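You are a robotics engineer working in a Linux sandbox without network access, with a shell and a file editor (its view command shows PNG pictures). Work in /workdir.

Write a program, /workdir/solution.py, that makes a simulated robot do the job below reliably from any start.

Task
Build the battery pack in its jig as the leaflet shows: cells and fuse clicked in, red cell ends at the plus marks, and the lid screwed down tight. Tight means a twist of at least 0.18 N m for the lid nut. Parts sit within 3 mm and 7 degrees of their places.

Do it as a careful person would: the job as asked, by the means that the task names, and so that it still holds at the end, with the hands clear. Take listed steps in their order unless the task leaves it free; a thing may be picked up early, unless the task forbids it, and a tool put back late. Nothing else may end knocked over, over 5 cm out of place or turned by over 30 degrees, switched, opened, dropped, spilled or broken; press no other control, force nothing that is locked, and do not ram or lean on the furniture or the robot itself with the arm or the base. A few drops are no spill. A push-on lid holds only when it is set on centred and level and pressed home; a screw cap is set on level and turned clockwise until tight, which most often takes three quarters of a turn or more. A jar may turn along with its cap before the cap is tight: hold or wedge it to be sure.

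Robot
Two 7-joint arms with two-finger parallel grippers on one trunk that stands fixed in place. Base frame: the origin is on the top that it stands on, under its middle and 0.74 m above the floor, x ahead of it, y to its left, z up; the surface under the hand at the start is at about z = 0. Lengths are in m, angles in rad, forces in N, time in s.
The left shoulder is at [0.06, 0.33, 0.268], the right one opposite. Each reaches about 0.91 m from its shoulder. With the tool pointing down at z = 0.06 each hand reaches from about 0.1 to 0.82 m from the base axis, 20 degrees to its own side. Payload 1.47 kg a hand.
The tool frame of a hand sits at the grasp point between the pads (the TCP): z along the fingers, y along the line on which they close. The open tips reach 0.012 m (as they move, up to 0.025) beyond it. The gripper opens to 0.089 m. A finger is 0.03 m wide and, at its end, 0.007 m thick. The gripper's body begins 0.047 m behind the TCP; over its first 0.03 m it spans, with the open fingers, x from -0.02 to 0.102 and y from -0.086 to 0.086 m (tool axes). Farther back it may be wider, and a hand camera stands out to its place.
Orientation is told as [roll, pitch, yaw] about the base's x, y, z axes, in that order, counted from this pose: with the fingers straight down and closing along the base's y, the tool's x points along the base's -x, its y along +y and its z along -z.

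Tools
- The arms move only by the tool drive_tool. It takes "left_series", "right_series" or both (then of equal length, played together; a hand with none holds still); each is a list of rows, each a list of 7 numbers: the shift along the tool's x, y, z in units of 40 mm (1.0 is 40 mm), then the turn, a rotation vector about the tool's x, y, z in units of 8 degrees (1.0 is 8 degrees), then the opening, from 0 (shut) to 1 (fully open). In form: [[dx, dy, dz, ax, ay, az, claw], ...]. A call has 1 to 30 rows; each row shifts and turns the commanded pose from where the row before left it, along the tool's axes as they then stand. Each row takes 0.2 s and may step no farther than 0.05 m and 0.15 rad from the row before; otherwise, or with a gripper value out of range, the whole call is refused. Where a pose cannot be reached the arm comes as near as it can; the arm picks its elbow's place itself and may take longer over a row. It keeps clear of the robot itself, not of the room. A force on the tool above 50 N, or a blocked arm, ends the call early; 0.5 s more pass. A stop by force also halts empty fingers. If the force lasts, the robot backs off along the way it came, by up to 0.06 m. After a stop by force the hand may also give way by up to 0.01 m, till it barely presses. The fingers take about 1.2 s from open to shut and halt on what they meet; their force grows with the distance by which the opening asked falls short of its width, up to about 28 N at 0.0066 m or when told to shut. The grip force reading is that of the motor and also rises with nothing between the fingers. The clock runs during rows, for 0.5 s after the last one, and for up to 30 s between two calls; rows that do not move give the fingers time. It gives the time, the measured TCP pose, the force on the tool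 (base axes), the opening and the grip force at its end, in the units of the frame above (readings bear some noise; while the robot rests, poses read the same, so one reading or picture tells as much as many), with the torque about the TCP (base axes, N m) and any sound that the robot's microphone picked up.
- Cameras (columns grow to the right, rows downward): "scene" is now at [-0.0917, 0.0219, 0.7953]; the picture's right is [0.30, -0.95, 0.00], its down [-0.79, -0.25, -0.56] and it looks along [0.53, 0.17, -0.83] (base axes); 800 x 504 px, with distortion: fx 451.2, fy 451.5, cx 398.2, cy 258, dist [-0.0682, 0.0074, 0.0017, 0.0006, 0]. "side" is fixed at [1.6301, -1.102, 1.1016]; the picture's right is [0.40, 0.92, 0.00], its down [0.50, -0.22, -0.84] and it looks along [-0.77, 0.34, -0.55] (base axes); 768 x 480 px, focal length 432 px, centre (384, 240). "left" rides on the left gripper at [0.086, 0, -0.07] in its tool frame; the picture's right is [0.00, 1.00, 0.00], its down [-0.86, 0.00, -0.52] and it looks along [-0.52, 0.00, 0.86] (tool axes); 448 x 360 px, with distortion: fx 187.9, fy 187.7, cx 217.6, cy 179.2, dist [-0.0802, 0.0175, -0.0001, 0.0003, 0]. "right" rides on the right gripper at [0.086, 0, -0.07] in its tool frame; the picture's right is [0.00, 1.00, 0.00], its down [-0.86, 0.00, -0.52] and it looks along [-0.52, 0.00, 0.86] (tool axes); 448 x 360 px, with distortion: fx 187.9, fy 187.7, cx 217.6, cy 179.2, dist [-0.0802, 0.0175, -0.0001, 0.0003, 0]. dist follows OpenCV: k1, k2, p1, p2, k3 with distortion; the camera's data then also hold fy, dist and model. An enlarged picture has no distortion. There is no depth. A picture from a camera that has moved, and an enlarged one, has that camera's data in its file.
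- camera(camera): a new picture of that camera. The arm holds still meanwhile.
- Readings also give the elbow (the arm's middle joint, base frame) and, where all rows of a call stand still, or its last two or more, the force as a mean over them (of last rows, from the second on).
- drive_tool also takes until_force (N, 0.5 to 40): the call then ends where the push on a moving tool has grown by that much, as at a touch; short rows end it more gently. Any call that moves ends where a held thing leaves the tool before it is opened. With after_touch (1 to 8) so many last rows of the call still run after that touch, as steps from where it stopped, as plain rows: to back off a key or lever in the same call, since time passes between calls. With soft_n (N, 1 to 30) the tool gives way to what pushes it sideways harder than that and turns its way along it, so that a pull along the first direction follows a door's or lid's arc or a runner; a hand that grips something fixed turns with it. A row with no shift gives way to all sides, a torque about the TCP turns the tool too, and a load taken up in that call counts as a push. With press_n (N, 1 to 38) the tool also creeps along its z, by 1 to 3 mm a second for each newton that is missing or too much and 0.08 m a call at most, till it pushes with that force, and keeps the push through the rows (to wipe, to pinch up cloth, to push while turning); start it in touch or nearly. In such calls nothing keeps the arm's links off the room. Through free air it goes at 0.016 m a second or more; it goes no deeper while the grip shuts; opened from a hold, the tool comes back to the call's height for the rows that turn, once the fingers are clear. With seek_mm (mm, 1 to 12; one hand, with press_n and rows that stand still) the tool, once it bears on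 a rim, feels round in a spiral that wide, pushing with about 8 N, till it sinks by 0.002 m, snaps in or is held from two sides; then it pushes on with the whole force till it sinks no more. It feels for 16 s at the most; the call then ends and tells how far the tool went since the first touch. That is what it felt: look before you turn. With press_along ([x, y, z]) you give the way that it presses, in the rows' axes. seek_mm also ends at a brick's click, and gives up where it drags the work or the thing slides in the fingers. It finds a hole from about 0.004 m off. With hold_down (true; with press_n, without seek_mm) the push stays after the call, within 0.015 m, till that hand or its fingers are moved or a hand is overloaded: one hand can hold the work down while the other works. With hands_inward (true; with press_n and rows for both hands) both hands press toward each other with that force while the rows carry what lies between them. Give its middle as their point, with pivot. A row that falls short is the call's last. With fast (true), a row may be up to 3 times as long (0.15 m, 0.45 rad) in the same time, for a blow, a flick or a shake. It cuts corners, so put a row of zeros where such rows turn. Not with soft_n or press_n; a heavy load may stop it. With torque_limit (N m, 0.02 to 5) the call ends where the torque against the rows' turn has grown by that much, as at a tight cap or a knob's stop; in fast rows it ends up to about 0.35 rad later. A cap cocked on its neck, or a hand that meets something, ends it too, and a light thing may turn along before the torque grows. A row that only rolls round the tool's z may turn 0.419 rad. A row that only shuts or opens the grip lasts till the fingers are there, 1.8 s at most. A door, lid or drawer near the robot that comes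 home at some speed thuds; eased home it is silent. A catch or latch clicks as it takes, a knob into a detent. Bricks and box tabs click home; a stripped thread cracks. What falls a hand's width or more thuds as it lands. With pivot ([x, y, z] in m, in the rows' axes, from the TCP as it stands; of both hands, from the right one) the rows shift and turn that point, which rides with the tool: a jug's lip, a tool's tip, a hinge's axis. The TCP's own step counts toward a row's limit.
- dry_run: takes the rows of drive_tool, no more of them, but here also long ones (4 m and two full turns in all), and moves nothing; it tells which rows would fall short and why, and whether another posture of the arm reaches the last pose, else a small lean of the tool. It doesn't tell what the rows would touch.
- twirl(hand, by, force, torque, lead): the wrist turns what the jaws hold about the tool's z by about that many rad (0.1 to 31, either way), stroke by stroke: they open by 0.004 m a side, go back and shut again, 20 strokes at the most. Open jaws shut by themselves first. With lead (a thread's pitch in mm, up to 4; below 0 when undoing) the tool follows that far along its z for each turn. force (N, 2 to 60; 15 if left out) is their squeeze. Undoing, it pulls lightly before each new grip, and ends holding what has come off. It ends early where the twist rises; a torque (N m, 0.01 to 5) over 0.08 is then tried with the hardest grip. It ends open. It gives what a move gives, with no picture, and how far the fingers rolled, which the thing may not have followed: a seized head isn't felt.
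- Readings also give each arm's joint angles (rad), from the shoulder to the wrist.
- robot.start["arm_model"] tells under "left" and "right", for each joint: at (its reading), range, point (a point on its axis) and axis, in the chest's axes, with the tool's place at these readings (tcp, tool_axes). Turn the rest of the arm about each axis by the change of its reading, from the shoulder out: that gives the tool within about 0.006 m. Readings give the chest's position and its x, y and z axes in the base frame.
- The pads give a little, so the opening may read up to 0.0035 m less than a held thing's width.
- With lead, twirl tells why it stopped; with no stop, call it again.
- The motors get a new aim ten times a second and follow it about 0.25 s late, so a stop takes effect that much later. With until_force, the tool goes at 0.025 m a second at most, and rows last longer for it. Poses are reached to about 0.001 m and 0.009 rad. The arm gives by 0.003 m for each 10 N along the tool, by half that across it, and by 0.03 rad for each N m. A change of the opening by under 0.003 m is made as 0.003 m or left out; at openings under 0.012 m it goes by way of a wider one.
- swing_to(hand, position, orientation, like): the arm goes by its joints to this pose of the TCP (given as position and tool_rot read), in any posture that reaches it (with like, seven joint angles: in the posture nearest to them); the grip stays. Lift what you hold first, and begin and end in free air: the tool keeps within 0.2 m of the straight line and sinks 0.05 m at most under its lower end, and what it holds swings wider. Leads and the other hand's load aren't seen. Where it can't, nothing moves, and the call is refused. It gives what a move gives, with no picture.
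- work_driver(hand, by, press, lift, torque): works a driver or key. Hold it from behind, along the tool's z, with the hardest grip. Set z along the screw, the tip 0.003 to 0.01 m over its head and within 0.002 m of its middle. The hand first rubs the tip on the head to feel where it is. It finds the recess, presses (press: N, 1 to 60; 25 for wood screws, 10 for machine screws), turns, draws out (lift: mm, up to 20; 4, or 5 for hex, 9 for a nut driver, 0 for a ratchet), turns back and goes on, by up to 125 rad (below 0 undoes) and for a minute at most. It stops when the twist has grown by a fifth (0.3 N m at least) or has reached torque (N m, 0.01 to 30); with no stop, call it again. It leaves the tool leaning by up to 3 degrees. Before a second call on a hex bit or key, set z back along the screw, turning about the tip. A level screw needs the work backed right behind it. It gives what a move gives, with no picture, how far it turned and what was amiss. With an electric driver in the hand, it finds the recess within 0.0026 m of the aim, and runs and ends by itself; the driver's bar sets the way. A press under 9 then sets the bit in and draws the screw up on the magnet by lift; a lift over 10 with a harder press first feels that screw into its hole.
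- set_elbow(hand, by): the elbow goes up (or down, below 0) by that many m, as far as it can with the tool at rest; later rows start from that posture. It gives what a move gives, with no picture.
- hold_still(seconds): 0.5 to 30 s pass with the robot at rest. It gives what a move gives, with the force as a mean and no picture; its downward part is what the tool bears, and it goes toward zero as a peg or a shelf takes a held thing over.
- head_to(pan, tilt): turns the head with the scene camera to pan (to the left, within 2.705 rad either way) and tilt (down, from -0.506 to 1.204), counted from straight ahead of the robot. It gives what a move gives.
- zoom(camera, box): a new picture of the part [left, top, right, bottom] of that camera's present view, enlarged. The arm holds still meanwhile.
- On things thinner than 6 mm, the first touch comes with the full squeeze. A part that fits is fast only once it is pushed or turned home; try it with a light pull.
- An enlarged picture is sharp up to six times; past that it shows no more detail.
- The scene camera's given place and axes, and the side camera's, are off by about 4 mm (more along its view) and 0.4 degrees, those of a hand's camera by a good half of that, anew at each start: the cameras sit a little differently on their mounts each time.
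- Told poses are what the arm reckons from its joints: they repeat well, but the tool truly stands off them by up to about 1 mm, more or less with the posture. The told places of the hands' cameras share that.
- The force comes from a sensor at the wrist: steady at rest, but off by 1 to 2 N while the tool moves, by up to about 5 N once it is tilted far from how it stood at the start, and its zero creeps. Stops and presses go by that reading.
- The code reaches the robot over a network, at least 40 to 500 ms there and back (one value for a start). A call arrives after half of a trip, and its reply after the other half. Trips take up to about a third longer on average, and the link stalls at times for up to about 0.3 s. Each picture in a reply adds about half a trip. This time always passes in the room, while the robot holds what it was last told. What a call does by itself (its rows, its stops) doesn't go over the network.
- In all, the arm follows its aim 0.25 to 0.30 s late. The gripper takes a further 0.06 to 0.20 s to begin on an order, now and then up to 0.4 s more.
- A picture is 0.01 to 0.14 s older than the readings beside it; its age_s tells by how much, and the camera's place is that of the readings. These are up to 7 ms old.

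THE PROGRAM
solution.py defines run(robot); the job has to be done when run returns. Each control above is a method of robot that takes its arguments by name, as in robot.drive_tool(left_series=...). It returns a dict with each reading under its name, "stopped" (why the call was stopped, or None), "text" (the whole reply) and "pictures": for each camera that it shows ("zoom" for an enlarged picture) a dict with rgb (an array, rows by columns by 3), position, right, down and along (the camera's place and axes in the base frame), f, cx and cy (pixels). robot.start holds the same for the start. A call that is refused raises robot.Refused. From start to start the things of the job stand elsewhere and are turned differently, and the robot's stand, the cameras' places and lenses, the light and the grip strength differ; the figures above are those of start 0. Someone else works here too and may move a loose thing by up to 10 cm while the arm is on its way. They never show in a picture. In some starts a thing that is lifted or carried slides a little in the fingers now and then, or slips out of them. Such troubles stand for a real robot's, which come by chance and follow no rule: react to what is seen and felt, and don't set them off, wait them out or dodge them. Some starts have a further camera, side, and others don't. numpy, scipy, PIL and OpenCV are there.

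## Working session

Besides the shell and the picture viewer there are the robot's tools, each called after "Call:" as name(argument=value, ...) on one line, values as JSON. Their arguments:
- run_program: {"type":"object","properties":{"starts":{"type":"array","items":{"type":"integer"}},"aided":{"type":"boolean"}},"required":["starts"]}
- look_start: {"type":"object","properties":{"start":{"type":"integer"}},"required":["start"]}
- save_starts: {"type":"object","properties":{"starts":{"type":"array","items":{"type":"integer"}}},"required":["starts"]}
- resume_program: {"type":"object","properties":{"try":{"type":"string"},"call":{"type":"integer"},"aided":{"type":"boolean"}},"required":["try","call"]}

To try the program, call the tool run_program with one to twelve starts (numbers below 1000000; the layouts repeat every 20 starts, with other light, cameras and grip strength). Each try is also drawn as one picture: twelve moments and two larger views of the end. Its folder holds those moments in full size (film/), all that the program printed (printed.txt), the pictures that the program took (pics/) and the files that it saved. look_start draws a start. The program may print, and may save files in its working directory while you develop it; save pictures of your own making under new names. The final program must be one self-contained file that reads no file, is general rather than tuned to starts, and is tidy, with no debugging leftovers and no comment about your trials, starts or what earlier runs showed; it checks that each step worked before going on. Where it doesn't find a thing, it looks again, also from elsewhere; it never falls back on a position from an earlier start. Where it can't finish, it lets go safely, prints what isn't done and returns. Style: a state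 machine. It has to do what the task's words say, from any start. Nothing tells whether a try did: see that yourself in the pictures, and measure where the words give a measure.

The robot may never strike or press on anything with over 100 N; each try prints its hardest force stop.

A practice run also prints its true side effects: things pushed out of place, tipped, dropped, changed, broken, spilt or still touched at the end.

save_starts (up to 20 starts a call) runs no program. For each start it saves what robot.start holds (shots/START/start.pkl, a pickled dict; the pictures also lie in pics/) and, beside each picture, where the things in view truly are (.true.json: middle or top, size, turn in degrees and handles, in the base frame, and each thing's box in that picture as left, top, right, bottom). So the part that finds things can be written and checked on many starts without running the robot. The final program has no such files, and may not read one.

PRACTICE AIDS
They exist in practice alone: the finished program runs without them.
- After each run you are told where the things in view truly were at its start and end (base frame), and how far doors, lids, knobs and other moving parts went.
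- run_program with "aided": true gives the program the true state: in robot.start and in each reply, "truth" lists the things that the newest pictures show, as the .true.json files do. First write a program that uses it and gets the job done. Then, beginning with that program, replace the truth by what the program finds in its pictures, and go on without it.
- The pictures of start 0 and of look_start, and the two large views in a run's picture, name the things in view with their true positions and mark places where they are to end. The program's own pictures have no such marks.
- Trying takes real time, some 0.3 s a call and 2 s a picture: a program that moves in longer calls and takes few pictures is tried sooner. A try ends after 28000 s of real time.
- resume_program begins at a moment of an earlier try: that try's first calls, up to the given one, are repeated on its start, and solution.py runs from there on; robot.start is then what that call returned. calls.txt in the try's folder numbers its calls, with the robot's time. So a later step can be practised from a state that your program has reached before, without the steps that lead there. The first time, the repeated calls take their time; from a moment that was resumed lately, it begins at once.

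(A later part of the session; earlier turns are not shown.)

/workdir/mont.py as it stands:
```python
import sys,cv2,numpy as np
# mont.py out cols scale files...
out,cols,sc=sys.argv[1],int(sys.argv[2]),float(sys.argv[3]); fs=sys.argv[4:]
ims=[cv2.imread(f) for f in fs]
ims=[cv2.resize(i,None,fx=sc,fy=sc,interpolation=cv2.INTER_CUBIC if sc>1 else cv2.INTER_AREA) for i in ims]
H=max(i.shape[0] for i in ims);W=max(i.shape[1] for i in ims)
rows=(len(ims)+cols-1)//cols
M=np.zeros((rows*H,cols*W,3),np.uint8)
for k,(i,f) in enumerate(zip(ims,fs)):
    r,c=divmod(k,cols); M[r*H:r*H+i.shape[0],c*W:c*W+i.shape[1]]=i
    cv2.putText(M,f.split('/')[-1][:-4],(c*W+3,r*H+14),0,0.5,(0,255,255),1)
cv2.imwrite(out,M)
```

```bash
cd /workdir && cat src/e_job.py
```

```text
# ------------------------------------------------------------------ grips

TILTS = (0, 0.17, -0.17, 0.33, -0.33, 0.42, -0.5, -0.65, -0.9, -1.15)
DIP = frame((3.5, 0, 14.6), (0, -0.15, 0))     # from its seat: a cell with its minus end in the bay


def grips_on(part, pose):
    """The ways to take a part as it lies: the tool's poses, their pinches and how poor a hold each gives."""
    found = []
    for twin, (rank, pinch) in itertools.product(range(part.twins), enumerate(part.pinches)):
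        turned = pose @ spun(2 * PI * twin / part.twins)
        across = turned[:3, pinch.axis]
        if abs(across[2]) > 0.45:
            continue
        along = unit(np.cross(across, UP))
        centre = frame(moved(turned, pinch.centre), np.c_[along, across, np.cross(along, across)])
        hands = [(centre @ hand_at((0, 0, 0), yaw, tilt), abs(tilt)) for yaw in (0, PI) for tilt in TILTS]
        for aside, share in itertools.product((0, 4, -4, 8, -8, 12, -12), (1, 0.7, 0.4)):
            slip = frame((aside, 0, share * pinch.depth + TIPS[2, 3] - finger_length(pinch.width)))
            flaw = 2 * rank + abs(aside) / 4 + 2 * (1 - share) + 4 * abs(across[2])
            found += [(hand @ slip, turned, pinch, flaw + tilt) for hand, tilt in hands]
    return found


@dataclass
class Plan:
    """How a part is to be moved."""
    pinch: Pinch
    opening: float           # how wide the fingers come down on it
    source: np.ndarray       # where it lies
    hold: np.ndarray         # its pose in the tool's frame
    target: np.ndarray       # where it is to go

    @property
    def take(self):
        return self.source @ inverse(self.hold)

    @property
    def put(self):
        return self.target @ inverse(self.hold)


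def plans(part, pose, targets, scenery, level):
    """The plans that keep the hand clear of the scenery and of the jig's level, best first."""
    grips = grips_on(part, pose)
    if not grips or not targets:
        return
    takes, sources, pinches, flaws = map(np.array, zip(*grips))
    corners = {pinch: hand_points(pinch.width) for pinch in part.pinches}
    puts = np.array([target @ inverse(sources) @ takes for target in targets])
    costs = flaws + (wrist_roll(takes) ** 2 + wrist_roll(puts) ** 2) / 8 + 8 * abs(lean_off(takes))
    costs += 8 * np.maximum(-lean_off(puts) - 0.4, 0)
    for pinch in part.pinches:
        some = pinches == pinch
        room = np.minimum(lowest(takes[some], corners[pinch]) - min(level, lowest(pose, part.underside)),
                          lowest(puts[:, some], corners[pinch]) - level)
        costs[:, some] += np.where(room > 0, np.maximum(1 - room / 2, 0), np.inf)
    costs[-puts[:, :, 2, 2] < 0.35] = np.inf
    for index in np.argsort(costs, axis=None)[:min(600, np.isfinite(costs).sum())]:
        which, k = np.unravel_index(index, costs.shape)
        width = pinches[k].width
        if intrudes(scenery, moved(puts[which, k], hand_points(width + 2)), 0.3):
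            continue
        for spare, margin in ((12, 3), (7, 2), (3.5, 0)):
            if not intrudes(scenery, moved(takes[k], hand_points(width + spare + margin))):
                yield Plan(pinches[k], width + spare, sources[k], inverse(takes[k]) @ sources[k], targets[which])
                break


def on_handle(part, pose, lid):
    """Poses on the lid's handle for a toppled part: a quarter turn nearer to upright, and as it lies.

    The handle stands free, so that the hand can lean far there. As it lies, the part is set
    with the side that has to come up toward the robot, which is how the arm can turn it.
    """
    upper = pose[2, :3]
    rising = UP if abs(upper[2]) < 0.7 else np.array([1.0, 0, 0])
    upper = np.sign(upper) * (abs(upper) == abs(upper).max())
    lying = frame(turn=np.array([-rising, np.cross(rising, upper), upper]))
    outward = heading(lid) + PI * (np.cos(heading(lid) - bearing(lid)) < 0)
    middle = part.pinches[-1].centre

    def laid(attitude):
        at = moved(lid, LID.shape.corners[:, 2].max() * UP) - moved(attitude, middle) * (1, 1, 0)
        return raised(shifted(attitude, at), -lowest(attitude, part.shape.corners))

    turned = frame(turn=(0, PI / 2, 0)) @ lying
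    return [laid(spun(outward + k * PI / 2) @ turned) for k in range(4)], [laid(spun(outward) @ lying)]


# ------------------------------------------------------------------ the job

PATIENCE = 8             # setbacks that one step may meet
NUT_TORQUE = 0.3         # N m
NUT_START = 4.2          # a nut's height over the lid when its thread is about to catch
# Rows of places to look from: the fingertips' y and z, and the hand's tilt.
LOOKOUTS = [(155, 210, -0.3), (190, 170, -0.2), (100, 230, -0.4), (150, 240, 0.05)]


def around(pose, radius):
    return pose[:3, 3] + radius * np.r_[np.eye(3), -np.eye(3)]


class Job:
    """A state machine: each state is a method that acts, checks and returns the next state."""

    def __init__(self, robot):
        self.robot, self.arm = robot, Arm(robot)
        self.done = 0            # how many of the steps are done
        self.setbacks = 0        # how many the present step has met
        self.stopovers = 0       # how often its part was set down for a new grip
        self.tries = 0           # how often it has missed its seat since it was picked up
        self.pressed = False     # whether it was pressed from above since then
        self.case = None         # the case's pose
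        self.loose = []          # (part, pose) of those that lie about
        self.nests = {}          # where each kind was first seen
        self.mirages = []        # (shape, pose) of sightings that a close look did not bear out
        self.plan = None

    def run(self):
        state = self.prepare
        while state:
            try:
                state = state()
            except (Setback, self.robot.Refused) as setback:
                print(f'step {self.done + 1}: {setback}')
                self.setbacks += 1
                state = self.recover if self.setbacks <= PATIENCE else self.give_up

    # What is known.

    @property
    def part(self):
        return STEPS[self.done][0]

    @property
    def seat(self):
        return self.case @ STEPS[self.done][1]

    @property
    def home(self):
        """The tool's pose when the held part is in its seat."""
        return self.seat @ inverse(self.plan.hold)

    def pack(self):
        return [(part.shape, self.case @ seat) for part, seat in STEPS[:self.done]]

    def scenery(self):
        loose = [(part.shape, pose) for part, pose in self.loose]
        return [(CASE, self.case), (NESTS, self.case)] + self.pack() + loose

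    def lid(self):
        """Where the lid is, if that is known."""
        return next((pose for shape, pose in self.scenery() if shape is LID.shape), None)

    def in_seat(self, pose):
        """Whether the present part, at this pose, is in its seat or only short of being home."""
        off = inverse(self.seat) @ pose
        turned = abs(wrapped(heading(off) * self.part.twins)) / self.part.twins
        return (np.linalg.norm(off[:2, 3]) < 3.5 and abs(off[2, 3]) < self.part.passed + 1.5
                and off[2, 2] > 0.99 and (turned < 0.1 or self.part is NUT))

    # Moving about and looking.

    def over(self, tool):
        """The pose over this one at which the hand and its load clear everything."""
        top = max(moved(pose, shape.corners)[:, 2].max() for shape, pose in self.scenery())
        points = hand_points(self.arm.opening)
        if self.arm.held:
            points = np.r_[points, moved(self.plan.hold, self.part.underside)]
        return raised(tool, top + 9 - lowest(tool, points))

    def rise(self):
        clear = self.over(self.arm.pose)
        if clear[2, 3] > self.arm.pose[2, 3] + 3:
            self.arm.go(clear, 12)

    def travel(self, tool, leeway=15):
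        """Go to the pose over this one, keeping over everything on the way."""
        self.rise()
        path = path_between(self.arm.pose, self.over(tool), 28)
        self.arm.follow([max(pose, self.over(pose), key=lambda one: one[2, 3]) for pose in path], leeway)

    def upright_grip(self, point):
        """The upright tool pose with the fingertips at this point of the seated part."""
        poses = [self.seat @ hand_at(point, yaw) for yaw in (0, PI)]
        return min(poses, key=lambda pose: abs(wrist_roll(pose)))

    def check_case(self, views, others, finest=0.5):
        """Measure the case afresh: the jig is loose, and the arm errs differently in each place."""
        case, share = fit(CASE, self.case, views, self.pack() + others,
                          (2, 2, 1, 1e-4, 1e-4, 0.004), (4, 2, 1, finest))
        note(f'  case {(twist_of(inverse(self.case) @ case) * (1, 1, 1, 1e3, 1e3, 1e3)).round(1)[[0, 1, 2, 5]]} share {share:.2f}')
        if share < 0.2:
            raise Setback('the case is not where it was')
        self.case = case

    def search(self, part, views, count):
        falls = part.falls if self.setbacks and part is self.part else ()
        poses = spot(part.shape, part.colour, views, self.scenery() + self.mirages,
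                     AROUND_CASE.placed(self.case), count, falls)
        if part is CELL:
            poses = [frame(pose[:3, 3], heading(pose) * UP) @ frame(turn=(0, -np.arcsin(pose[2, 0]), 0))
                     for pose in poses]
        return poses

    def standing(self, height):
        """Whether the part shows in its seat, at about that height over it."""
        view = self.arm.look(around(self.seat, 60))
        pose, share = fit(self.part.shape, raised(self.seat, height), [view], self.scenery(),
                          (1, 1, 1, 0.01, 0.01, 0.02), (3, 1.5, 0.7, 0.5))
        off = (inverse(self.seat) @ pose)[:3, 3] - height * UP
        note(f'  stands {off.round(1)} share {share:.2f}')
        return share > 0.3 and np.linalg.norm(off[:2]) < 3.5 and abs(off[2]) < (5 if self.pressed else 3)

    def choose_plan(self, pose):
        """Plan to take the part to its seat or, if no grip suits that, to a place for a new grip."""
        part = self.part
        nests = [nest @ spun(turn) for nest in self.nests.get(part, []) for turn in (0, PI * (part is CELL))
                 if distance(nest, pose) > 5 or pose[2, 2] < 0.9]
        nests = [nest for nest in nests if not intrudes(
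            [(kind.shape, other) for kind, other in self.loose], moved(nest, part.shape.points * 1.2))]
        choices = [[self.seat], nests]
        if pose[2, 2] < 0.7 and self.lid() is not None:
            turned, lying = on_handle(part, pose, self.lid())
            choices += [turned * (part is not FUSE), lying]
        for targets in choices:
            feasible = plans(part, pose, targets, self.scenery(), self.case[2, 3])
            for plan in itertools.islice(feasible, 0, 40, 1 + self.setbacks // 2):
                if self.arm.reaches(self.over(plan.take), plan.take, self.over(plan.put), plan.put):
                    self.plan, self.arm.opening = plan, plan.opening
                    note(f'  plan to {plan.target[:3, 3].round(0)} pinch {part.pinches.index(plan.pinch)} open {plan.opening} hold {(inverse(TIPS) @ plan.hold)[:3, 3].round(1)} z {plan.take[:3, 2].round(2)} {plan.put[:3, 2].round(2)}')
                    return
        raise Setback(f'there is no room to take the {part.name}')

    # The states.

    def prepare(self):
        self.arm.swing(hand_at((400, -300, 395), PI), 'right')
        return self.survey

    def survey(self):
        """Find the case and every part that is still to go in."""
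        arm, views = self.arm, []
        y, z, tilt = LOOKOUTS[max(0, self.setbacks - 1) % len(LOOKOUTS)]
        arm.swing(hand_at((560, y, z), -PI / 2, tilt))
        arm.grip(FULL_GAP)
        if arm.mount is None:
            arm.meet_camera()
        for x in (700, 590, 480, 370, 260, 170):
            arm.go(hand_at((x, y, z), -PI / 2, tilt), leeway=100)
            views.append(arm.look(moved(arm.pose, [(0, 75, 0), (0, -75, 0), (100, 0, 15), (-25, 0, 5)])))
        if self.case is None:
            arm.calibrate(views)
        pack = Shape(CASE.solids + [solid.placed(seat) for part, seat in STEPS[:self.done]
                                    for solid in part.shape.solids], 3)
        cases = spot(pack, RED if self.done < len(BAYS) else BLUE, views, [], TABLE)
        if cases:
            self.case = frame(cases[0][:3, 3], heading(cases[0]) * UP)
        elif self.case is None:
            raise Setback('the case is not in sight')
        else:
            self.check_case(views, [], 1.2)
        self.loose = []
        wanted = [part for part, _ in STEPS[self.done:]]
        for part in (CELL, BOARD, NUT, LID, MODULE, FUSE):
            if part in wanted:
                poses = self.search(part, views, wanted.count(part))
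                self.loose += [(part, pose) for pose in poses]
                self.nests[part] = self.nests.get(part) or [pose for pose in poses if pose[2, 2] > 0.99]
        return self.approach

    def approach(self):
        """Go to the part that lies nearest to the next seat and look at it from two sides."""
        arm, part = self.arm, self.part
        known = sorted((k for k, (kind, _) in enumerate(self.loose) if kind is part),
                       key=lambda k: distance(self.loose[k][1], self.seat))
        if not known:
            raise Setback(f'no {part.name} is in sight')
        _, expected = self.loose.pop(known[self.setbacks // 4 % len(known)])
        try:
            self.choose_plan(expected)
            hover = self.plan.take
        except Setback:
            hover = None
        if hover is None or hover[2, 2] > -0.75:
            hover = hand_at(expected[:3, 3], bearing(expected) + PI, -0.17)
        arm.opening = max(arm.opening, 25)
        toward = np.sign(hover[:3, 1] @ (self.case[:3, 3] + (0, 80, 0) - hover[:3, 3]))
        views = []
        for station in (hover @ frame((0, 55 * toward, 0)), hover):
            self.travel(station, leeway=60)
            views.append(arm.look(around(expected, part.size + 25)))
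        found = self.search(part, views, 1)
        if not found:
            self.mirages.append((part.shape, expected))
            raise Setback(f'the {part.name} is not where it was')
        if distance(found[0], expected) > 15:
            self.loose.append((part, found[0]))
            return self.approach
        if self.in_seat(found[0]) and (arm.snapped or not self.pressed):
            return self.tighten if part is NUT else self.press
        self.choose_plan(found[0])
        return self.pick

    def pick(self):
        arm, plan, name = self.arm, self.plan, self.part.name
        self.travel(plan.take)
        if arm.lower(plan.take, 18, 3, 5) > 3.5:
            raise Setback(f'the fingers met something over the {name}')
        arm.grip(0)
        if abs(arm.gap - plan.pinch.width) > 2.5:
            raise Setback(f'the fingers did not close on the {name}')
        note(f'  picked {(inverse(plan.take) @ arm.pose)[:3, 3].round(1)} gap {arm.gap:.1f} q {np.round(arm.joints, 1)}')
        plan.hold[[0, 2], 3] = (inverse(arm.pose) @ plan.source)[[0, 2], 3]
        arm.held, gripped = plan.pinch, arm.pose
        if distance(plan.source, self.seat) < 10 and arm.feel(raised(gripped, 14), 1.5, 4):
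            arm.go(gripped, 3)
            arm.let_go()
            self.pressed = False
            raise Setback(f'the {name} is fast in its seat')
        arm.go(raised(gripped, 14), 4)
        self.tries, self.pressed, self.mirages, arm.snapped = 0, False, [], False
        return self.carry if np.allclose(plan.target, self.seat) else self.set_down

    def set_down(self):
        """Put the part where it can be taken with a better grip."""
        self.travel(self.plan.put)
        self.arm.lower(raised(self.plan.put, -2), 14, 1.2, 3.5)
        self.arm.let_go()
        self.loose.append((self.part, self.plan.target))
        self.stopovers += 1
        if self.stopovers % 5 == 0:
            raise Setback(f'no grip on the {self.part.name} suits its seat')
        return self.approach

    def carry(self):
        self.travel(self.home)
        self.arm.feel(raised(self.home, self.part.lead_in + 5), 5, 7)
        return self.align

    def align(self):
        """Measure the held part and the case in one picture."""
        arm, part = self.arm, self.part
        held = arm.pose @ self.plan.hold
        view = arm.look(np.r_[around(self.seat, 60), moved(held, part.shape.corners)])
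        pose, share = fit(part.shape, held, [view], self.scenery(),
                          (0.8, 0.2, 0.8, 0.003, 0.02, 0.003), (5, 3, 1.5, 0.7))
        note(f'  held {(twist_of(inverse(held) @ pose) * (1, 1, 1, 1e3, 1e3, 1e3)).round(1)[[0, 1, 2, 4, 5]]} share {share:.2f}')
        if share < 0.45:
            slid = fit(part.shape, held, [view], self.scenery(),
                       (6, 0.3, 4, 0.003, 0.15, 0.003), (10, 6, 3, 1.5, 0.7))
            note(f'  slid {(twist_of(inverse(held) @ slid[0]) * (1, 1, 1, 1e3, 1e3, 1e3)).round(1)[[0, 1, 2, 4, 5]]} share {slid[1]:.2f}')
            pose, share = slid if slid[1] > share + 0.2 else (pose, share)
        if share > 0.25:
            self.plan.hold = inverse(arm.pose) @ pose
        elif self.tries:
            raise Setback(f'the {part.name} sits badly in the fingers')
        if intrudes(self.scenery(), moved(self.home, hand_points(arm.gap + 1)), 1.2):
            raise Setback(f'the {part.name} has slid too far in the fingers')
        self.check_case([view], [(part.shape, arm.pose @ self.plan.hold)])
        return self.gauge if part is CELL else self.insert

    def gauge(self):
        """Dip the cell's minus end into the bay and feel for its contact: the bay has little play."""
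        arm, hold = self.arm, self.plan.hold
        dipped, way = self.seat @ DIP @ inverse(hold), -self.seat[:3, 0]
        arm.go(raised(dipped, 7), 3)
        arm.settle(raised(dipped, 7))
        if arm.feel(dipped, 1.5, 4):
            return self.retry
        arm.settle(dipped)
        idle, log = arm.force, []
        for _ in range(14):
            arm.go(shifted(arm.pose, 0.7 * way))
            touched = (inverse(self.seat) @ arm.pose @ hold)[0, 3]
            log.append(f'{touched:.1f}:{(idle - arm.force) @ way:.1f}')
            if (idle - arm.force) @ way > 1.2:
                note('  gauge', ' '.join(log))
                self.case = shifted(self.case, -way * (touched + 1.5))
                return self.click_in
        note('  no contact', ' '.join(log))
        return self.retry

    def click_in(self):
        """Level the cell and press it into its clips."""
        arm, level = self.arm, raised(self.home, 12)
        arm.go(level, 1.5)
        arm.settle(level, CELL.size)
        arm.idle = arm.force
        arm.bear_down(self.home, CELL.passed)
        return self.release if arm.snapped or arm.miss(self.home)[2] < CELL.passed else self.retry

    def insert(self):
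        """Lower the part into its seat, feeling round for the way in where it meets a rim."""
        arm, part = self.arm, self.part
        aim = shifted(self.home, self.seat[:3, 0] * (0, -2, 2)[self.tries % 3])
        arm.settle(raised(aim, part.lead_in + 3), 180 if part is LID else part.size)
        arm.feel(raised(aim, -4), 1.2, 3.5)
        first = arm.miss(self.home)
        sank = (part is NUT or arm.miss(aim)[2] > part.passed) and arm.seek(28 if part.clicks else 6)
        if part.clicks and arm.miss(aim)[2] < part.lead_in + 1:
            arm.bear_down(raised(arm.pose, -arm.miss(aim)[2]), part.lead_in + 1)
        miss = arm.miss(self.home)
        note('  insert', first.round(1), miss.round(1), sank, arm.stopped[29:70], arm.snapped)
        if part is NUT and not (sank and miss[2] > 1):
            return self.retry
        if arm.snapped or (miss[2] < part.passed and np.linalg.norm(miss[:2]) < 6):
            self.case = shifted(self.case, miss * (1, 1, 0))
            return self.release
        return self.retry

    def retry(self):
        """Lift the part off whatever it met and aim anew."""
        arm = self.arm
        note('  blocked', arm.miss(self.home).round(1))
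        arm.ease()
        if arm.snapped:
            return self.release
        arm.go(raised(arm.pose, self.part.lead_in + 6 - arm.miss(self.home)[2]), 2.5)
        arm.go(raised(self.home, self.part.lead_in + 6), 4)
        self.tries += 1
        if self.tries > 3:
            raise Setback(f'the {self.part.name} does not go in')
        return self.align

    def release(self):
        self.arm.ease()
        self.arm.let_go()
        if self.part is NUT:
            return self.tighten
        return self.press if self.part.clicks and not self.arm.snapped else self.verify

    def press(self):
        """Press on the part with shut fingers: that brings it home and tells how high it stands."""
        arm, part = self.arm, self.part
        touch = self.upright_grip((part.pinches[0].centre[0], 0, part.shape.corners[:, 2].max()))
        self.pressed = True
        self.rise()
        arm.grip(0)
        self.travel(touch)
        height = arm.lower(raised(touch, -3), 16, 1.2, 4) - 3
        if part.clicks and not arm.snapped and height < part.passed + 1:
            arm.bear_down(touch, part.passed + 1)
            arm.ease()
            height = arm.miss(touch)[2]
        note(f'  pressed {height:.1f} {arm.snapped}')
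        arm.go(raised(touch, 18), 5)
        arm.grip(part.pinches[0].width + 8)
        if not -2.8 < height < (3.5 if arm.snapped else 2.2):
            raise Setback(f'the {part.name} is not down in its seat')
        return self.verify

    def tighten(self):
        """Turn the nut down with the hand upright over it."""
        arm, pinch = self.arm, NUT.pinches[0]
        grip = self.upright_grip((0, 0, pinch.centre[2] - pinch.depth + NUT_START))
        self.pressed = True
        arm.opening = pinch.width + 13
        self.travel(grip)
        if not self.standing(NUT_START) and not self.standing(0):
            raise Setback('the nut is not on its stud')
        arm.lower(grip, 14, 3, 5)
        for _ in range(4):
            reply = self.robot.twirl(hand='left', by=31.0, force=20, torque=NUT_TORQUE, lead=1.0)
            arm.read(reply)
            note('  twirl', reply['text'].split('rolled')[-1].replace('\n', ' ')[:90], (arm.pose - grip)[:3, 3].round(1))
            if arm.stopped:
                break
        tight = 'torque asked' in arm.stopped
        arm.go(raised(arm.pose, 25), 6)
        arm.go(raised(arm.pose, 75))
        arm.swing(raised(grip, 100))
        arm.go(raised(grip, 26))
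        if not tight:
            raise Setback('the nut did not get tight')
        return self.verify

    def verify(self):
        if not self.standing(0):
            if self.pressed:
                raise Setback(f'the {self.part.name} is not in its seat')
            return self.press
        note(f'step {self.done + 1} {self.part.name} done')
        self.done += 1
        self.setbacks = self.stopovers = 0
        self.pressed = self.arm.snapped = False
        return self.approach if self.done < len(STEPS) else self.finish

    def withdraw(self):
        """Put down what the hand holds where it was taken, unless it has clicked in, and lift the hand clear."""
        arm = self.arm
        if arm.held and not arm.snapped:
            self.travel(self.plan.take)
            arm.lower(raised(self.plan.take, -1), 14, 1.2, 4)
        if arm.pose[2, 3] < 140:
            arm.let_go()
            arm.go(raised(arm.pose, 170 - arm.pose[2, 3]))

    def recover(self):
        self.withdraw()
        return self.survey

    def finish(self):
        self.withdraw()
        print('The pack is built.')

    def give_up(self):
        try:
            self.withdraw()
        except (Setback, self.robot.Refused) as setback:
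            print(setback)
        print('Not done:', ', '.join(part.name for part, _ in STEPS[self.done:]))


def run(robot):
    Job(robot).run()
```

```bash
cd /workdir && cat build.py hook.py rep.py mkres.py lab.py; df -h . | tail -1; ls runs | tail -30
```

```text
import glob,sys
src=''.join(open(f).read() for f in sorted(glob.glob('/workdir/src/*.py')))
opt=dict(STOP_AT=99,MAX_REC=99,STOP_STATE=None,BEFORE=None,AFTER=None); extra=''
for a in sys.argv[1:]:
    if a.endswith('.py'): extra+='\n'+open(a).read()
    else: k,v=a.split('='); opt[k]=eval(v)
src+='\nSTATES="prepare survey approach pick set_down carry align gauge click_in insert retry release press tighten verify recover finish give_up".split()\n'+''.join(f'{k}={v!r}\n' for k,v in opt.items())+open('/workdir/hook.py').read()+extra
open('/workdir/solution.py','w').write(src); compile(src,'s','exec'); print(len(src.split('\n')),'lines')


# ---- development hook
import os, pickle, time, traceback
_log = []
def note(*a):
    if not os.path.exists('log.txt'): open('log.txt', 'w')
    with open('log.txt', 'a') as f: print(*a, file=f)
_look = Arm.look
_n = [0]; _rec = [0]
_job = [None]
def _saved_look(self, points):
    v = _look(self, points)
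    os.makedirs('out', exist_ok=True)
    j = _job[0]
    name = f'out/{_n[0]:03d}_s{j.done + 1}_{j.state_name}'; _n[0] += 1
    pickle.dump(dict(rgb=np.round(v.rgb / self.balance).astype(np.uint8), f=v.focal, cx=v.centre[0], cy=v.centre[1], tool=v.tool, gap=self.gap,
                     mount=self.mount, balance=self.balance, case=j.case, done=j.done, hold=j.plan and j.plan.hold, source=j.plan and j.plan.source, setbacks=j.setbacks, pinch=j.plan and j.part.pinches.count(j.plan.pinch) and j.part.pinches.index(j.plan.pinch), nests={p.name: q for p, q in j.nests.items()}, loose=[(p.name, q) for p, q in j.loose]), open(name + '.pkl', 'wb'))
    cv2.imwrite(name + '.jpg', np.clip(v.rgb, 0, 255)[:, :, ::-1].astype(np.uint8), [1, 92])
    return v
Arm.look = _saved_look
for _name in [k for k in STATES if hasattr(Job, k)]:
    def _wrap(f, name):
        def g(self):
            _job[0] = self; self.state_name = name
            if name in ('survey', 'approach', 'recover'): note(f'[{name} step {self.done + 1} t={_clock[0]:.0f} call {_calls[0]}]')
            _rec[0] += name == 'recover'
            if _rec[0] > MAX_REC or self.done >= STOP_AT or (name == STOP_STATE): print('dev stop'); return None
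            try: return f(self)
            except Exception as e:
                note('  !!', name, repr(e)[:200], f'call {_calls[0]}', self.arm.pose[:3, 3].round(0)); raise
        return g
    setattr(Job, _name, _wrap(getattr(Job, _name), _name))
_clock = [0]; _calls = [0]
class _Counted:
    def __init__(s, r): s._r = r
    def __getattr__(s, k):
        v = getattr(s._r, k)
        if k in ('start', 'Refused'): return v
        def g(**kw):
            _calls[0] += 1; out = v(**kw); _clock[0] = out.get('clock', _clock[0])
            h = [x for x in out['text'].split('\n') if x.startswith('heard') and x != 'heard: snap']
            if h: note('  ', h)
            return out
        return g
def run(robot):
    job = Job(_Counted(robot)); _job[0] = job
    if BEFORE: BEFORE(job)
    job.run()
    if AFTER: AFTER(job)
    print('clock', _clock[0], 'calls', _calls[0], 'pictures', _n[0])
# usage: rep.py run_prefix : condensed report of setbacks and outliers
import glob,sys,re
for d in sorted(glob.glob(f'/workdir/runs/{sys.argv[1]}*'),key=lambda s:int(s.split('start')[-1])):
    try: L=open(d+'/log.txt').read().split('\n')
    except: continue
    print('==',d.split('/')[-1],'dry',sum(l.startswith('  dry') for l in L),open(d+'/printed.txt').read().strip().split('\n')[-1][:80])
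    step=''; prev=''
    for l in L:
        m=re.match(r'\[\w+ step (\d+)',l)
        if m: step=m.group(1)
        sh=re.search(r'share ([\d.]+)',l)
        odd=l.startswith(('  !!','  slid',"   ['heard",'  pressed','  no contact')) or (l.startswith('  stands') and float(sh.group(1))<0.4) or (l.startswith('  case') and float(sh.group(1))<0.27) or (l.startswith('  bore') and l.endswith('False'))
        if l.startswith('  plan') and ' pinch 0' not in l: odd=True
        if l.startswith('  held'):
            h=[float(x) for x in re.search(r'\[(.*)\]',l).group(1).split()]; odd=max(abs(h[0]),abs(h[2]),abs(h[3])/30)>2.5
        if l.startswith('  blocked') and int(step)<13: odd=True; l=prev
        if odd: print(' ',step,re.sub(' +',' ',l.strip())[:140])
        prev=l
    print('  nut retries',sum(l.startswith('  blocked') for l in L[next((k for k,l in enumerate(L) if 'step 13' in l),len(L)):]))
# usage: mkres.py pkl FIRST SKIP HELD -> tmp/res.py
import sys,pickle,base64
p=pickle.load(open(sys.argv[1],'rb')); p.pop('rgb')
open('/workdir/tmp/res.py','w').write(f"KNOWN={base64.b64encode(pickle.dumps(p))!r}\nFIRST={sys.argv[2]!r}\nSKIP={sys.argv[3]}\nHELD={sys.argv[4]}\n"+open('/workdir/x_resume.py').read())
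import glob,pickle,os,sys,time
from scipy.optimize import least_squares
for f in sorted(glob.glob('/workdir/src/[a-c]*.py')): exec(compile(open(f).read(),f,'exec'))
note=print
np.set_printoptions(precision=2,suppress=True,linewidth=200)
def tool_of(st):
    return frame(1000*np.array(st['left_position']),Rotation.from_euler('xyz',st['left_tool_rot']).as_matrix()@np.diag([-1.,1,-1]))
NOM=frame((86,0,-70),(-.4262,-.4262,1.5288))
def lv(f,mount=np.eye(4),balance=None):
    if balance is None: balance=bal(os.path.dirname(f))
    p=pickle.load(open(f,'rb')); st=p['state'] if 'left_position' in p['state'] else p['before']
    if p.get('dist') is not None:
        K=np.array([[p['f'],0,p['cx']],[0,p['fy'],p['cy']],[0,0,1]]); K2=K.copy(); K2[1,1]=p['f']
        p['rgb']=cv2.undistort(p['rgb'],K,p['dist'],None,K2)
    v=View(p,tool_of(st),st['left_width']*1000,NOM@mount,balance); v.told=v.tool@NOM; v.name=f; v.gap=st['left_width']*1000; return v
def bal(d):
    if not os.path.exists(d+'/s1_f.pkl'): return 1.0
    return white_balance(pickle.load(open(d+'/s1_f.pkl','rb'))['rgb'])
def overlay(v,items,scenery=[],sc=2,reach=0.5):
    im=cv2.resize(np.clip(v.rgb,0,255).astype(np.uint8),None,fx=sc,fy=sc,interpolation=cv2.INTER_CUBIC)
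    for shape,pose in items:
        o=Outline(shape,pose,v,scenery)
        if len(o.points)<2: continue
        o.search(pose,reach); m,_=o.misses(pose); px=o.drawn(pose)[0]
        for u,mm,t in zip((px+0.5)*sc-0.5,m,o.trust):
            cv2.circle(im,(int(round(u[0]*4)),int(round(u[1]*4))),5,(0,255,0) if abs(mm)<0.2 and t>0.1 else (255,255,0) if abs(mm)<0.35 and t>0.1 else (255,0,255),-1,cv2.LINE_AA,2)
    cv2.putText(im,v.name[-32:].replace('/out',''),(3,14),0,0.5,(255,255,0),1)
    return im
def sheet(ims,cols,f='/workdir/tmp/m.png'):
    H=max(i.shape[0] for i in ims);W=max(i.shape[1] for i in ims); M=np.zeros((-(-len(ims)//cols)*H,cols*W,3),np.uint8)
    for k,i in enumerate(ims): M[k//cols*H:k//cols*H+i.shape[0],k%cols*W:k%cols*W+i.shape[1]]=i
    cv2.imwrite(f,M[:,:,::-1])
C0=frame((477.3,150.3,8.3))
from scipy.spatial import cKDTree
def handeye(views,poses,case):
    probes=[]
    for v,p in zip(views,poses):
        mid=moved(inverse(p),v.on_level(v.size[None]/2,case[2,3]+15))[0]
        pts=np.array([mid[0],0,15])+np.array([(x,y,0) for x in(-25,25) for y in(-25,25)])
        probes.append((v.told,pts,moved(inverse(v.pose)@p,pts)))
    def res(x):
        m=frame(x[:3],x[3:6]); c=nudged(case,x[6:])
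        return np.r_[np.concatenate([(moved(t@m,s)-moved(c,p)).ravel() for t,p,s in probes])/0.6,x[:6]/([2.5]*3+[0.004]*3),x[9:11]/0.001]
    r=least_squares(res,np.zeros(12),x_scale=([1]*3+[.01]*3)*2)
    return frame(r.x[:3],r.x[3:6]),nudged(case,r.x[6:]),np.sqrt(np.mean(r.fun[:-8]**2))*0.6
def points_for(solids,base_solids,spacing):
    rows=[]
    for s,b in zip(solids,base_solids):
        for e,eb in zip(s.edges,b.edges):
            n=int(np.ceil(np.linalg.norm(eb[1]-eb[0])/spacing))
            rows.append(e[0]+(e[1]-e[0])*((np.arange(n)+.5)/n)[:,None])
    return np.concatenate(rows)
def tune(make,d,free,items,spacing,reaches=(1,0.7,0.5,0.4),prior=1.0):
    """items: list of [views,pose,scenery,doubt]; returns dims"""
    d=dict(d); d0=np.array([d[k] for k in free]); starts=[it[1] for it in items]
    for reach in reaches:
        base=make(d); shape=Shape(base,spacing); tree=cKDTree(shape.points)
        D=np.stack([(points_for(make({**d,k:d[k]+0.01}),base,spacing)-shape.points)/0.01 for k in free],-1)
        blocks=[]
        for it in items:
            os_=[o for o in (Outline(shape,it[1],v,it[2]) for v in it[0]) if len(o.points)>5]
            if not os_: blocks.append((np.zeros(1),np.zeros((1,6)),np.zeros((1,len(free))),np.zeros(1))); continue
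            for o in os_: o.search(it[1],reach)
            m,J=map(np.concatenate,zip(*(o.misses(it[1]) for o in os_))); idx=tree.query(np.concatenate([o.points for o in os_]))[1]
            blocks.append((m,J,np.einsum('ni,nik->nk',J[:,:3],D[idx]),np.concatenate([o.trust for o in os_])))
        dx=np.zeros(len(free)); dp=[np.zeros(6) for _ in items]
        for width in reach*np.array([.8,.5,.35,.3,.3]):
            H=np.eye(len(free))/prior**2; g=H@(np.array([d[k] for k in free])-d0); keep=[]
            for (m,J,K,t),it,s0,q in zip(blocks,items,starts,dp):
                w=t/(1+((m+J@q+K@dx)/width)**2)**2*min(1,200/len(m))/0.1**2; hold=np.diag(1/np.square(it[3]))
                A=np.linalg.inv(J.T@(w[:,None]*J)+hold); B=J.T@(w[:,None]*K); b=J.T@(w*m)+hold@twist_of(inverse(s0)@it[1])
                H+=K.T@(w[:,None]*K)-B.T@A@B; g+=K.T@(w*m)-B.T@A@b; keep.append((A,B,b))
            dx=-np.linalg.solve(H,g); dp=[-A@(b+B@dx) for A,B,b in keep]
        for k,x in zip(free,dx): d[k]+=x
        for it,q in zip(items,dp): it[1]=nudged(it[1],q)
    sd=np.sqrt(np.diag(np.linalg.inv(H)))
    print(' '.join(f'{k}={d[k]:.2f}'+('?' if s>0.15 else '') for k,s in zip(free,sd)),'| med',np.median(np.concatenate([abs(b[0]) for b in blocks])).round(3))
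    return d
def calib(run,shape=None):
    shape=shape or CASE
    vs=[lv(f) for f in sorted(glob.glob(run+'/out/k?.pkl'))]
    ps=[fit(shape,C0,[v],[],(5,5,5,.02,.02,.02),(4,3,1.5,.7,.4)) for v in vs]
    m,c,e=handeye(vs,[p for p,s in ps],C0)
    return m,c,e,[round(float(s),2) for p,s in ps]
K3=np.array([1,1,1,1e3,1e3,1e3])
PARTS={p.name:p for p in (CELL,BOARD,FUSE,MODULE,LID,NUT)}
def lw(f,mount=None):
    p=pickle.load(open(f,'rb')); v=View(p,p['tool'],p['gap'],p['mount'] if mount is None else mount,p['balance']); v.name=f; v.gap=p['gap']; v.p=p; return v
def survey_views(run,first=0):
    vs=[lw(f) for f in sorted(glob.glob(run+'/out/*survey.pkl'))[first:first+6]]
    if first==0:
        ft=[copy.copy(v) for v in vs]
        for v in ft: v.pose,v.hand=v.p['mount'],[]
        f,sh=fit(OPEN_FINGERS,np.eye(4),ft,[],(4,4,4,1e-4,1e-4,1e-4),(6,4,2,1,.5))
        for v in vs: v.pose=v.tool@inverse(f)@v.p['mount']
    return vs
for f in sorted(glob.glob('/workdir/src/[d-e]*.py')): exec(compile(open(f).read(),f,'exec'))
def fake_job(v):
    j=Job.__new__(Job); a=j.arm=Arm.__new__(Arm); p=v.p
    a.pose,a.gap,a.opening,a.held,a.mount,a.balance=v.tool,p['gap'],p['gap'],None,p['mount'],p['balance']; a.reaches=lambda *x:True; a.snapped=False
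    j.case,j.done,j.setbacks,j.tries=p['case'],p['done'],p.get('setbacks',0),0; j.loose=[(PARTS[n],q) for n,q in p['loose']]
    j.nests={PARTS[n]:q for n,q in p.get('nests',{}).items()}; j.mirages=[]; j.pressed=False; j.stopovers=0
    j.plan=Plan(j.part.pinches[0],0,p['source'],p['hold'],None)
    return j
/dev/vda        252G  3.7G   78G   5% /
016_start5
016_start6
017_start1
017_start4
018_start7
019_start17
019_start19
019_start2
019_start5
020_start7
021_start7
022_start1
022_start2
022_start3
022_start4
022_start5
022_start6
023_start5
024_start6
025_start6
026_start3
026_start5
027_start10
027_start11
027_start12
027_start13
027_start14
027_start15
027_start8
027_start9
```

```bash
cd /workdir && ls runs/027_start14 runs/027_start14/film; ls runs/027_start14/out/*.jpg | xargs -n1 basename | tr '\n' ' '; grep -v '^  spot\|^  dry' runs/027_start14/log.txt | sed -n 1,60p | cut -c1-170
```

```text
runs/027_start14:
calls.txt
film
film.png
log.txt
out
pics
printed.txt
solution.py

runs/027_start14/film:
00_0s.png
01_59s.png
02_93s.png
03_143s.png
04_200s.png
05_310s.png
06_427s.png
07_583s.png
08_757s.png
09_977s.png
10_1241s.png
11_1449s.png
000_s1_survey.jpg 001_s1_survey.jpg 002_s1_survey.jpg 003_s1_survey.jpg 004_s1_survey.jpg 005_s1_survey.jpg 006_s1_approach.jpg 007_s1_approach.jpg 008_s1_align.jpg 009_s1_verify.jpg 010_s2_approach.jpg 011_s2_approach.jpg 012_s2_align.jpg 013_s2_verify.jpg 014_s3_approach.jpg 015_s3_approach.jpg 016_s3_survey.jpg 017_s3_survey.jpg 018_s3_survey.jpg 019_s3_survey.jpg 020_s3_survey.jpg 021_s3_survey.jpg 022_s3_approach.jpg 023_s3_approach.jpg 024_s3_align.jpg 025_s3_verify.jpg 026_s4_approach.jpg 027_s4_approach.jpg 028_s4_align.jpg 029_s4_verify.jpg 030_s5_approach.jpg 031_s5_approach.jpg 032_s5_align.jpg 033_s5_verify.jpg 034_s6_approach.jpg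 035_s6_approach.jpg 036_s6_align.jpg 037_s6_verify.jpg 038_s7_approach.jpg 039_s7_approach.jpg 040_s7_align.jpg 041_s7_verify.jpg 042_s8_approach.jpg 043_s8_approach.jpg 044_s8_align.jpg 045_s8_verify.jpg 046_s9_approach.jpg 047_s9_approach.jpg 048_s9_align.jpg 049_s9_verify.jpg 050_s10_approach.jpg 051_s10_approach.jpg 052_s10_align.jpg 053_s10_verify.jpg 054_s11_approach.jpg 055_s11_approach.jpg 056_s11_align.jpg 057_s11_verify.jpg 058_s12_approach.jpg 059_s12_approach.jpg 060_s12_align.jpg 061_s12_verify.jpg 062_s13_approach.jpg 063_s13_approach.jpg 064_s13_align.jpg 065_s13_tighten.jpg 066_s13_verify.jpg 067_s14_approach.jpg 068_s14_approach.jpg 069_s14_align.jpg 070_s14_align.jpg 071_s14_tighten.jpg 072_s14_verify.jpg 073_s15_approach.jpg 074_s15_approach.jpg 075_s15_align.jpg 076_s15_tighten.jpg 077_s15_verify.jpg 078_s16_approach.jpg 079_s16_approach.jpg 080_s16_align.jpg 081_s16_tighten.jpg 082_s16_verify.jpg [survey step 1 t=3 call 1]
  fingers [-1.13 -0.83 -0.06] 0.96
[approach step 1 t=18 call 16]
  plan to [615. 151.  24.] pinch 0 open 25 hold [-0.  -0.  -4.8] z [ 0.17  0.   -0.99] [-0.   -0.17 -0.99]
  plan to [615. 151.  24.] pinch 0 open 25 hold [-0.   0.  -4.8] z [ 0.17 -0.   -0.99] [-0.   -0.17 -0.99]
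  picked [ 0.1 -0.2  0.3] gap 18.4 q [ 0.2  0.9  0.1  1.2 -0.1  0.8  0.4]
  held [-0.1  0.   0.5 -0.6  1.7] share 0.85
  case [ 0.1 -1.  -0.2  3.6] share 0.67
  gauge 2.3:-0.1 2.5:-0.2 1.2:-0.2 0.1:-0.1 0.3:0.0 -0.8:0.3 -1.6:1.0 -1.9:1.6
  bore 11.9:0 10.6:0 9.4:1 7.9:1 7.4:3 6.9:4 6.1:6 6.0:8 3.9:6 0.8:3 [ 0.5 -0.1] True
  stands [0.5 0.4 0.9] share 0.68
step 1 cell done
[approach step 2 t=110 call 73]
  plan to [582. 151.  23.] pinch 0 open 25 hold [ 0.   0.  -4.8] z [ 0.17  0.   -0.99] [ 0.   -0.17 -0.99]
  plan to [582. 151.  23.] pinch 0 open 25 hold [ 0.   0.  -4.8] z [ 0.17  0.   -0.99] [ 0.   -0.17 -0.99]
  picked [0.4 0.3 0.4] gap 18.4 q [ 0.3  1.   0.   1.1 -0.1  0.9  0.4]
  held [-0.5  0.1 -0.9 -3.6  1.7] share 0.82
  case [ 0.7 -0.6  0.9  2.3] share 0.66
  gauge 2.6:0.3 1.4:0.2 1.5:0.2 0.4:-0.1 -0.8:0.4 -0.7:0.5 -1.6:0.1 -2.2:2.1
  bore 12.0:0 10.2:-0 9.7:-0 8.2:-0 7.0:0 6.5:3 5.8:5 5.0:7 3.4:5 0.6:3 [-0.2 -0.4] True
  stands [-0.1 -0.1 -0.2] share 0.70
step 2 cell done
[approach step 3 t=164 call 124]
  plan to [550. 151.  24.] pinch 0 open 25 hold [-0.   0.  -6.8] z [-0. -0. -1.] [ 0.  0. -1.]
  plan to [550. 151.  24.] pinch 0 open 30 hold [-0.   0.  -6.8] z [-0.  0. -1.] [ 0. -0. -1.]
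  picked [ 0.4 -0.4  0.7] gap 18.4 q [ 0.2  1.1  0.1  0.9 -0.1  1.1  0.2]
  !! carry Setback('the part slipped out of the fingers') call 144 [670. 173.  82.]
[recover step 3 t=188 call 144]
[survey step 3 t=192 call 147]
[approach step 3 t=207 call 161]
  plan to [549. 151.  24.] pinch 0 open 30 hold [-0.   0.  -6.8] z [-0. -0. -1.] [-0. -0. -1.]
  plan to [549. 151.  24.] pinch 0 open 30 hold [-0.   0.  -6.8] z [-0. -0. -1.] [-0. -0. -1.]
  picked [ 0.6 -0.  -2. ] gap 18.0 q [ 0.3  0.9 -0.   1.2  0.   1.   0.3]
  held [ 0.6  0.   1.1 15.3 -0.9] share 0.81
  case [ 0.1 -0.9  0.   2.1] share 0.61
  gauge 2.9:-0.5 3.0:-0.3 1.4:-0.3 0.8:-0.5 0.9:-0.2 -0.6:-0.4 -0.5:-0.6 -1.0:0.2 -1.2:2.3
  bore 12.3:0 10.7:-0 9.4:-0 7.7:0 6.6:1 6.2:3 5.5:6 4.4:6 2.9:5 0.6:3 [ 0.1 -0.3] True
  stands [ 0.   0.3 -0. ] share 0.78
step 3 cell done
[approach step 4 t=305 call 226]
  plan to [516. 150.  24.] pinch 0 open 30 hold [ 0.   0.  -4.8] z [ 0.17  0.   -0.99] [-0.    0.17 -0.99]
  plan to [516. 150.  24.] pinch 0 open 30 hold [-0.   0.  -4.8] z [ 0.17  0.   -0.99] [-0.    0.17 -0.99]
  picked [ 0.1  0.2 -0.3] gap 18.4 q [ 0.4  1.   0.   1.  -0.1  0.9  0.4]
  held [ 1.   0.  -0.7  1.1 -0.5] share 0.77
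  case [ 0.2 -0.3 -0.1 -2.3] share 0.69
  gauge 3.3:0.0 1.9:-0.2 0.9:0.1 1.0:-0.1 -0.1:-0.2 -0.4:0.1 -1.4:0.0 -2.3:-0.2 -2.2:-0.3 -2.6:2.5
  bore 12.4:0 11.1:-0 9.7:-0 8.0:-0 6.9:0 6.3:2 5.7:4 5.3:5 4.5:7 3.8:8 2.0:8 -0.4:6 [ 0.  -0.2] True
  stands [0.2 0.3 0.6] share 0.79
step 4 cell done
[approach step 5 t=374 call 293]
  plan to [484. 151.  24.] pinch 0 open 25 hold [ 0.  -0.  -6.8] z [-0. -0. -1.] [ 0. -0. -1.]
  plan to [484. 151.  24.] pinch 0 open 25 hold [ 0.   0.  -6.8] z [-0. -0. -1.] [ 0.  0. -1.]
  picked [-0.3 -0.  -0.4] gap 18.0 q [ 0.2  1.  -0.   1.   0.   1.1  0.1]
  held [-1.1  0.  -1.4 -3.4  1.5] share 0.90
  case [ 0.  -0.7  0.1  0.8] share 0.58
  gauge 2.3:-0.4 2.3:-0.1 1.5:-0.4 0.9:-0.5 0.1:-0.5 -0.8:-0.4 -1.3:-0.6 -2.2:-0.5 -2.7:0.6 -2.7:1.1 -2.7:2.6
  bore 12.5:0 10.9:-0 9.6:0 7.1:0 6.8:2 6.5:4 5.8:6 4.7:8 4.7:10 3.2:9 -0.2:4 [ 0.2 -0. ] True
  stands [-0.1  0.4 -1.1] share 0.71
step 5 cell done
[approach step 6 t=442 call 359]
```

```bash
cd /workdir && python3 mont.py tmp/m.png 2 1.5 runs/027_start14/out/023_s3_approach.jpg runs/027_start14/out/025_s3_verify.jpg runs/027_start14/out/029_s4_verify.jpg runs/027_start14/out/033_s5_verify.jpg
```

```text
(no output)
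```

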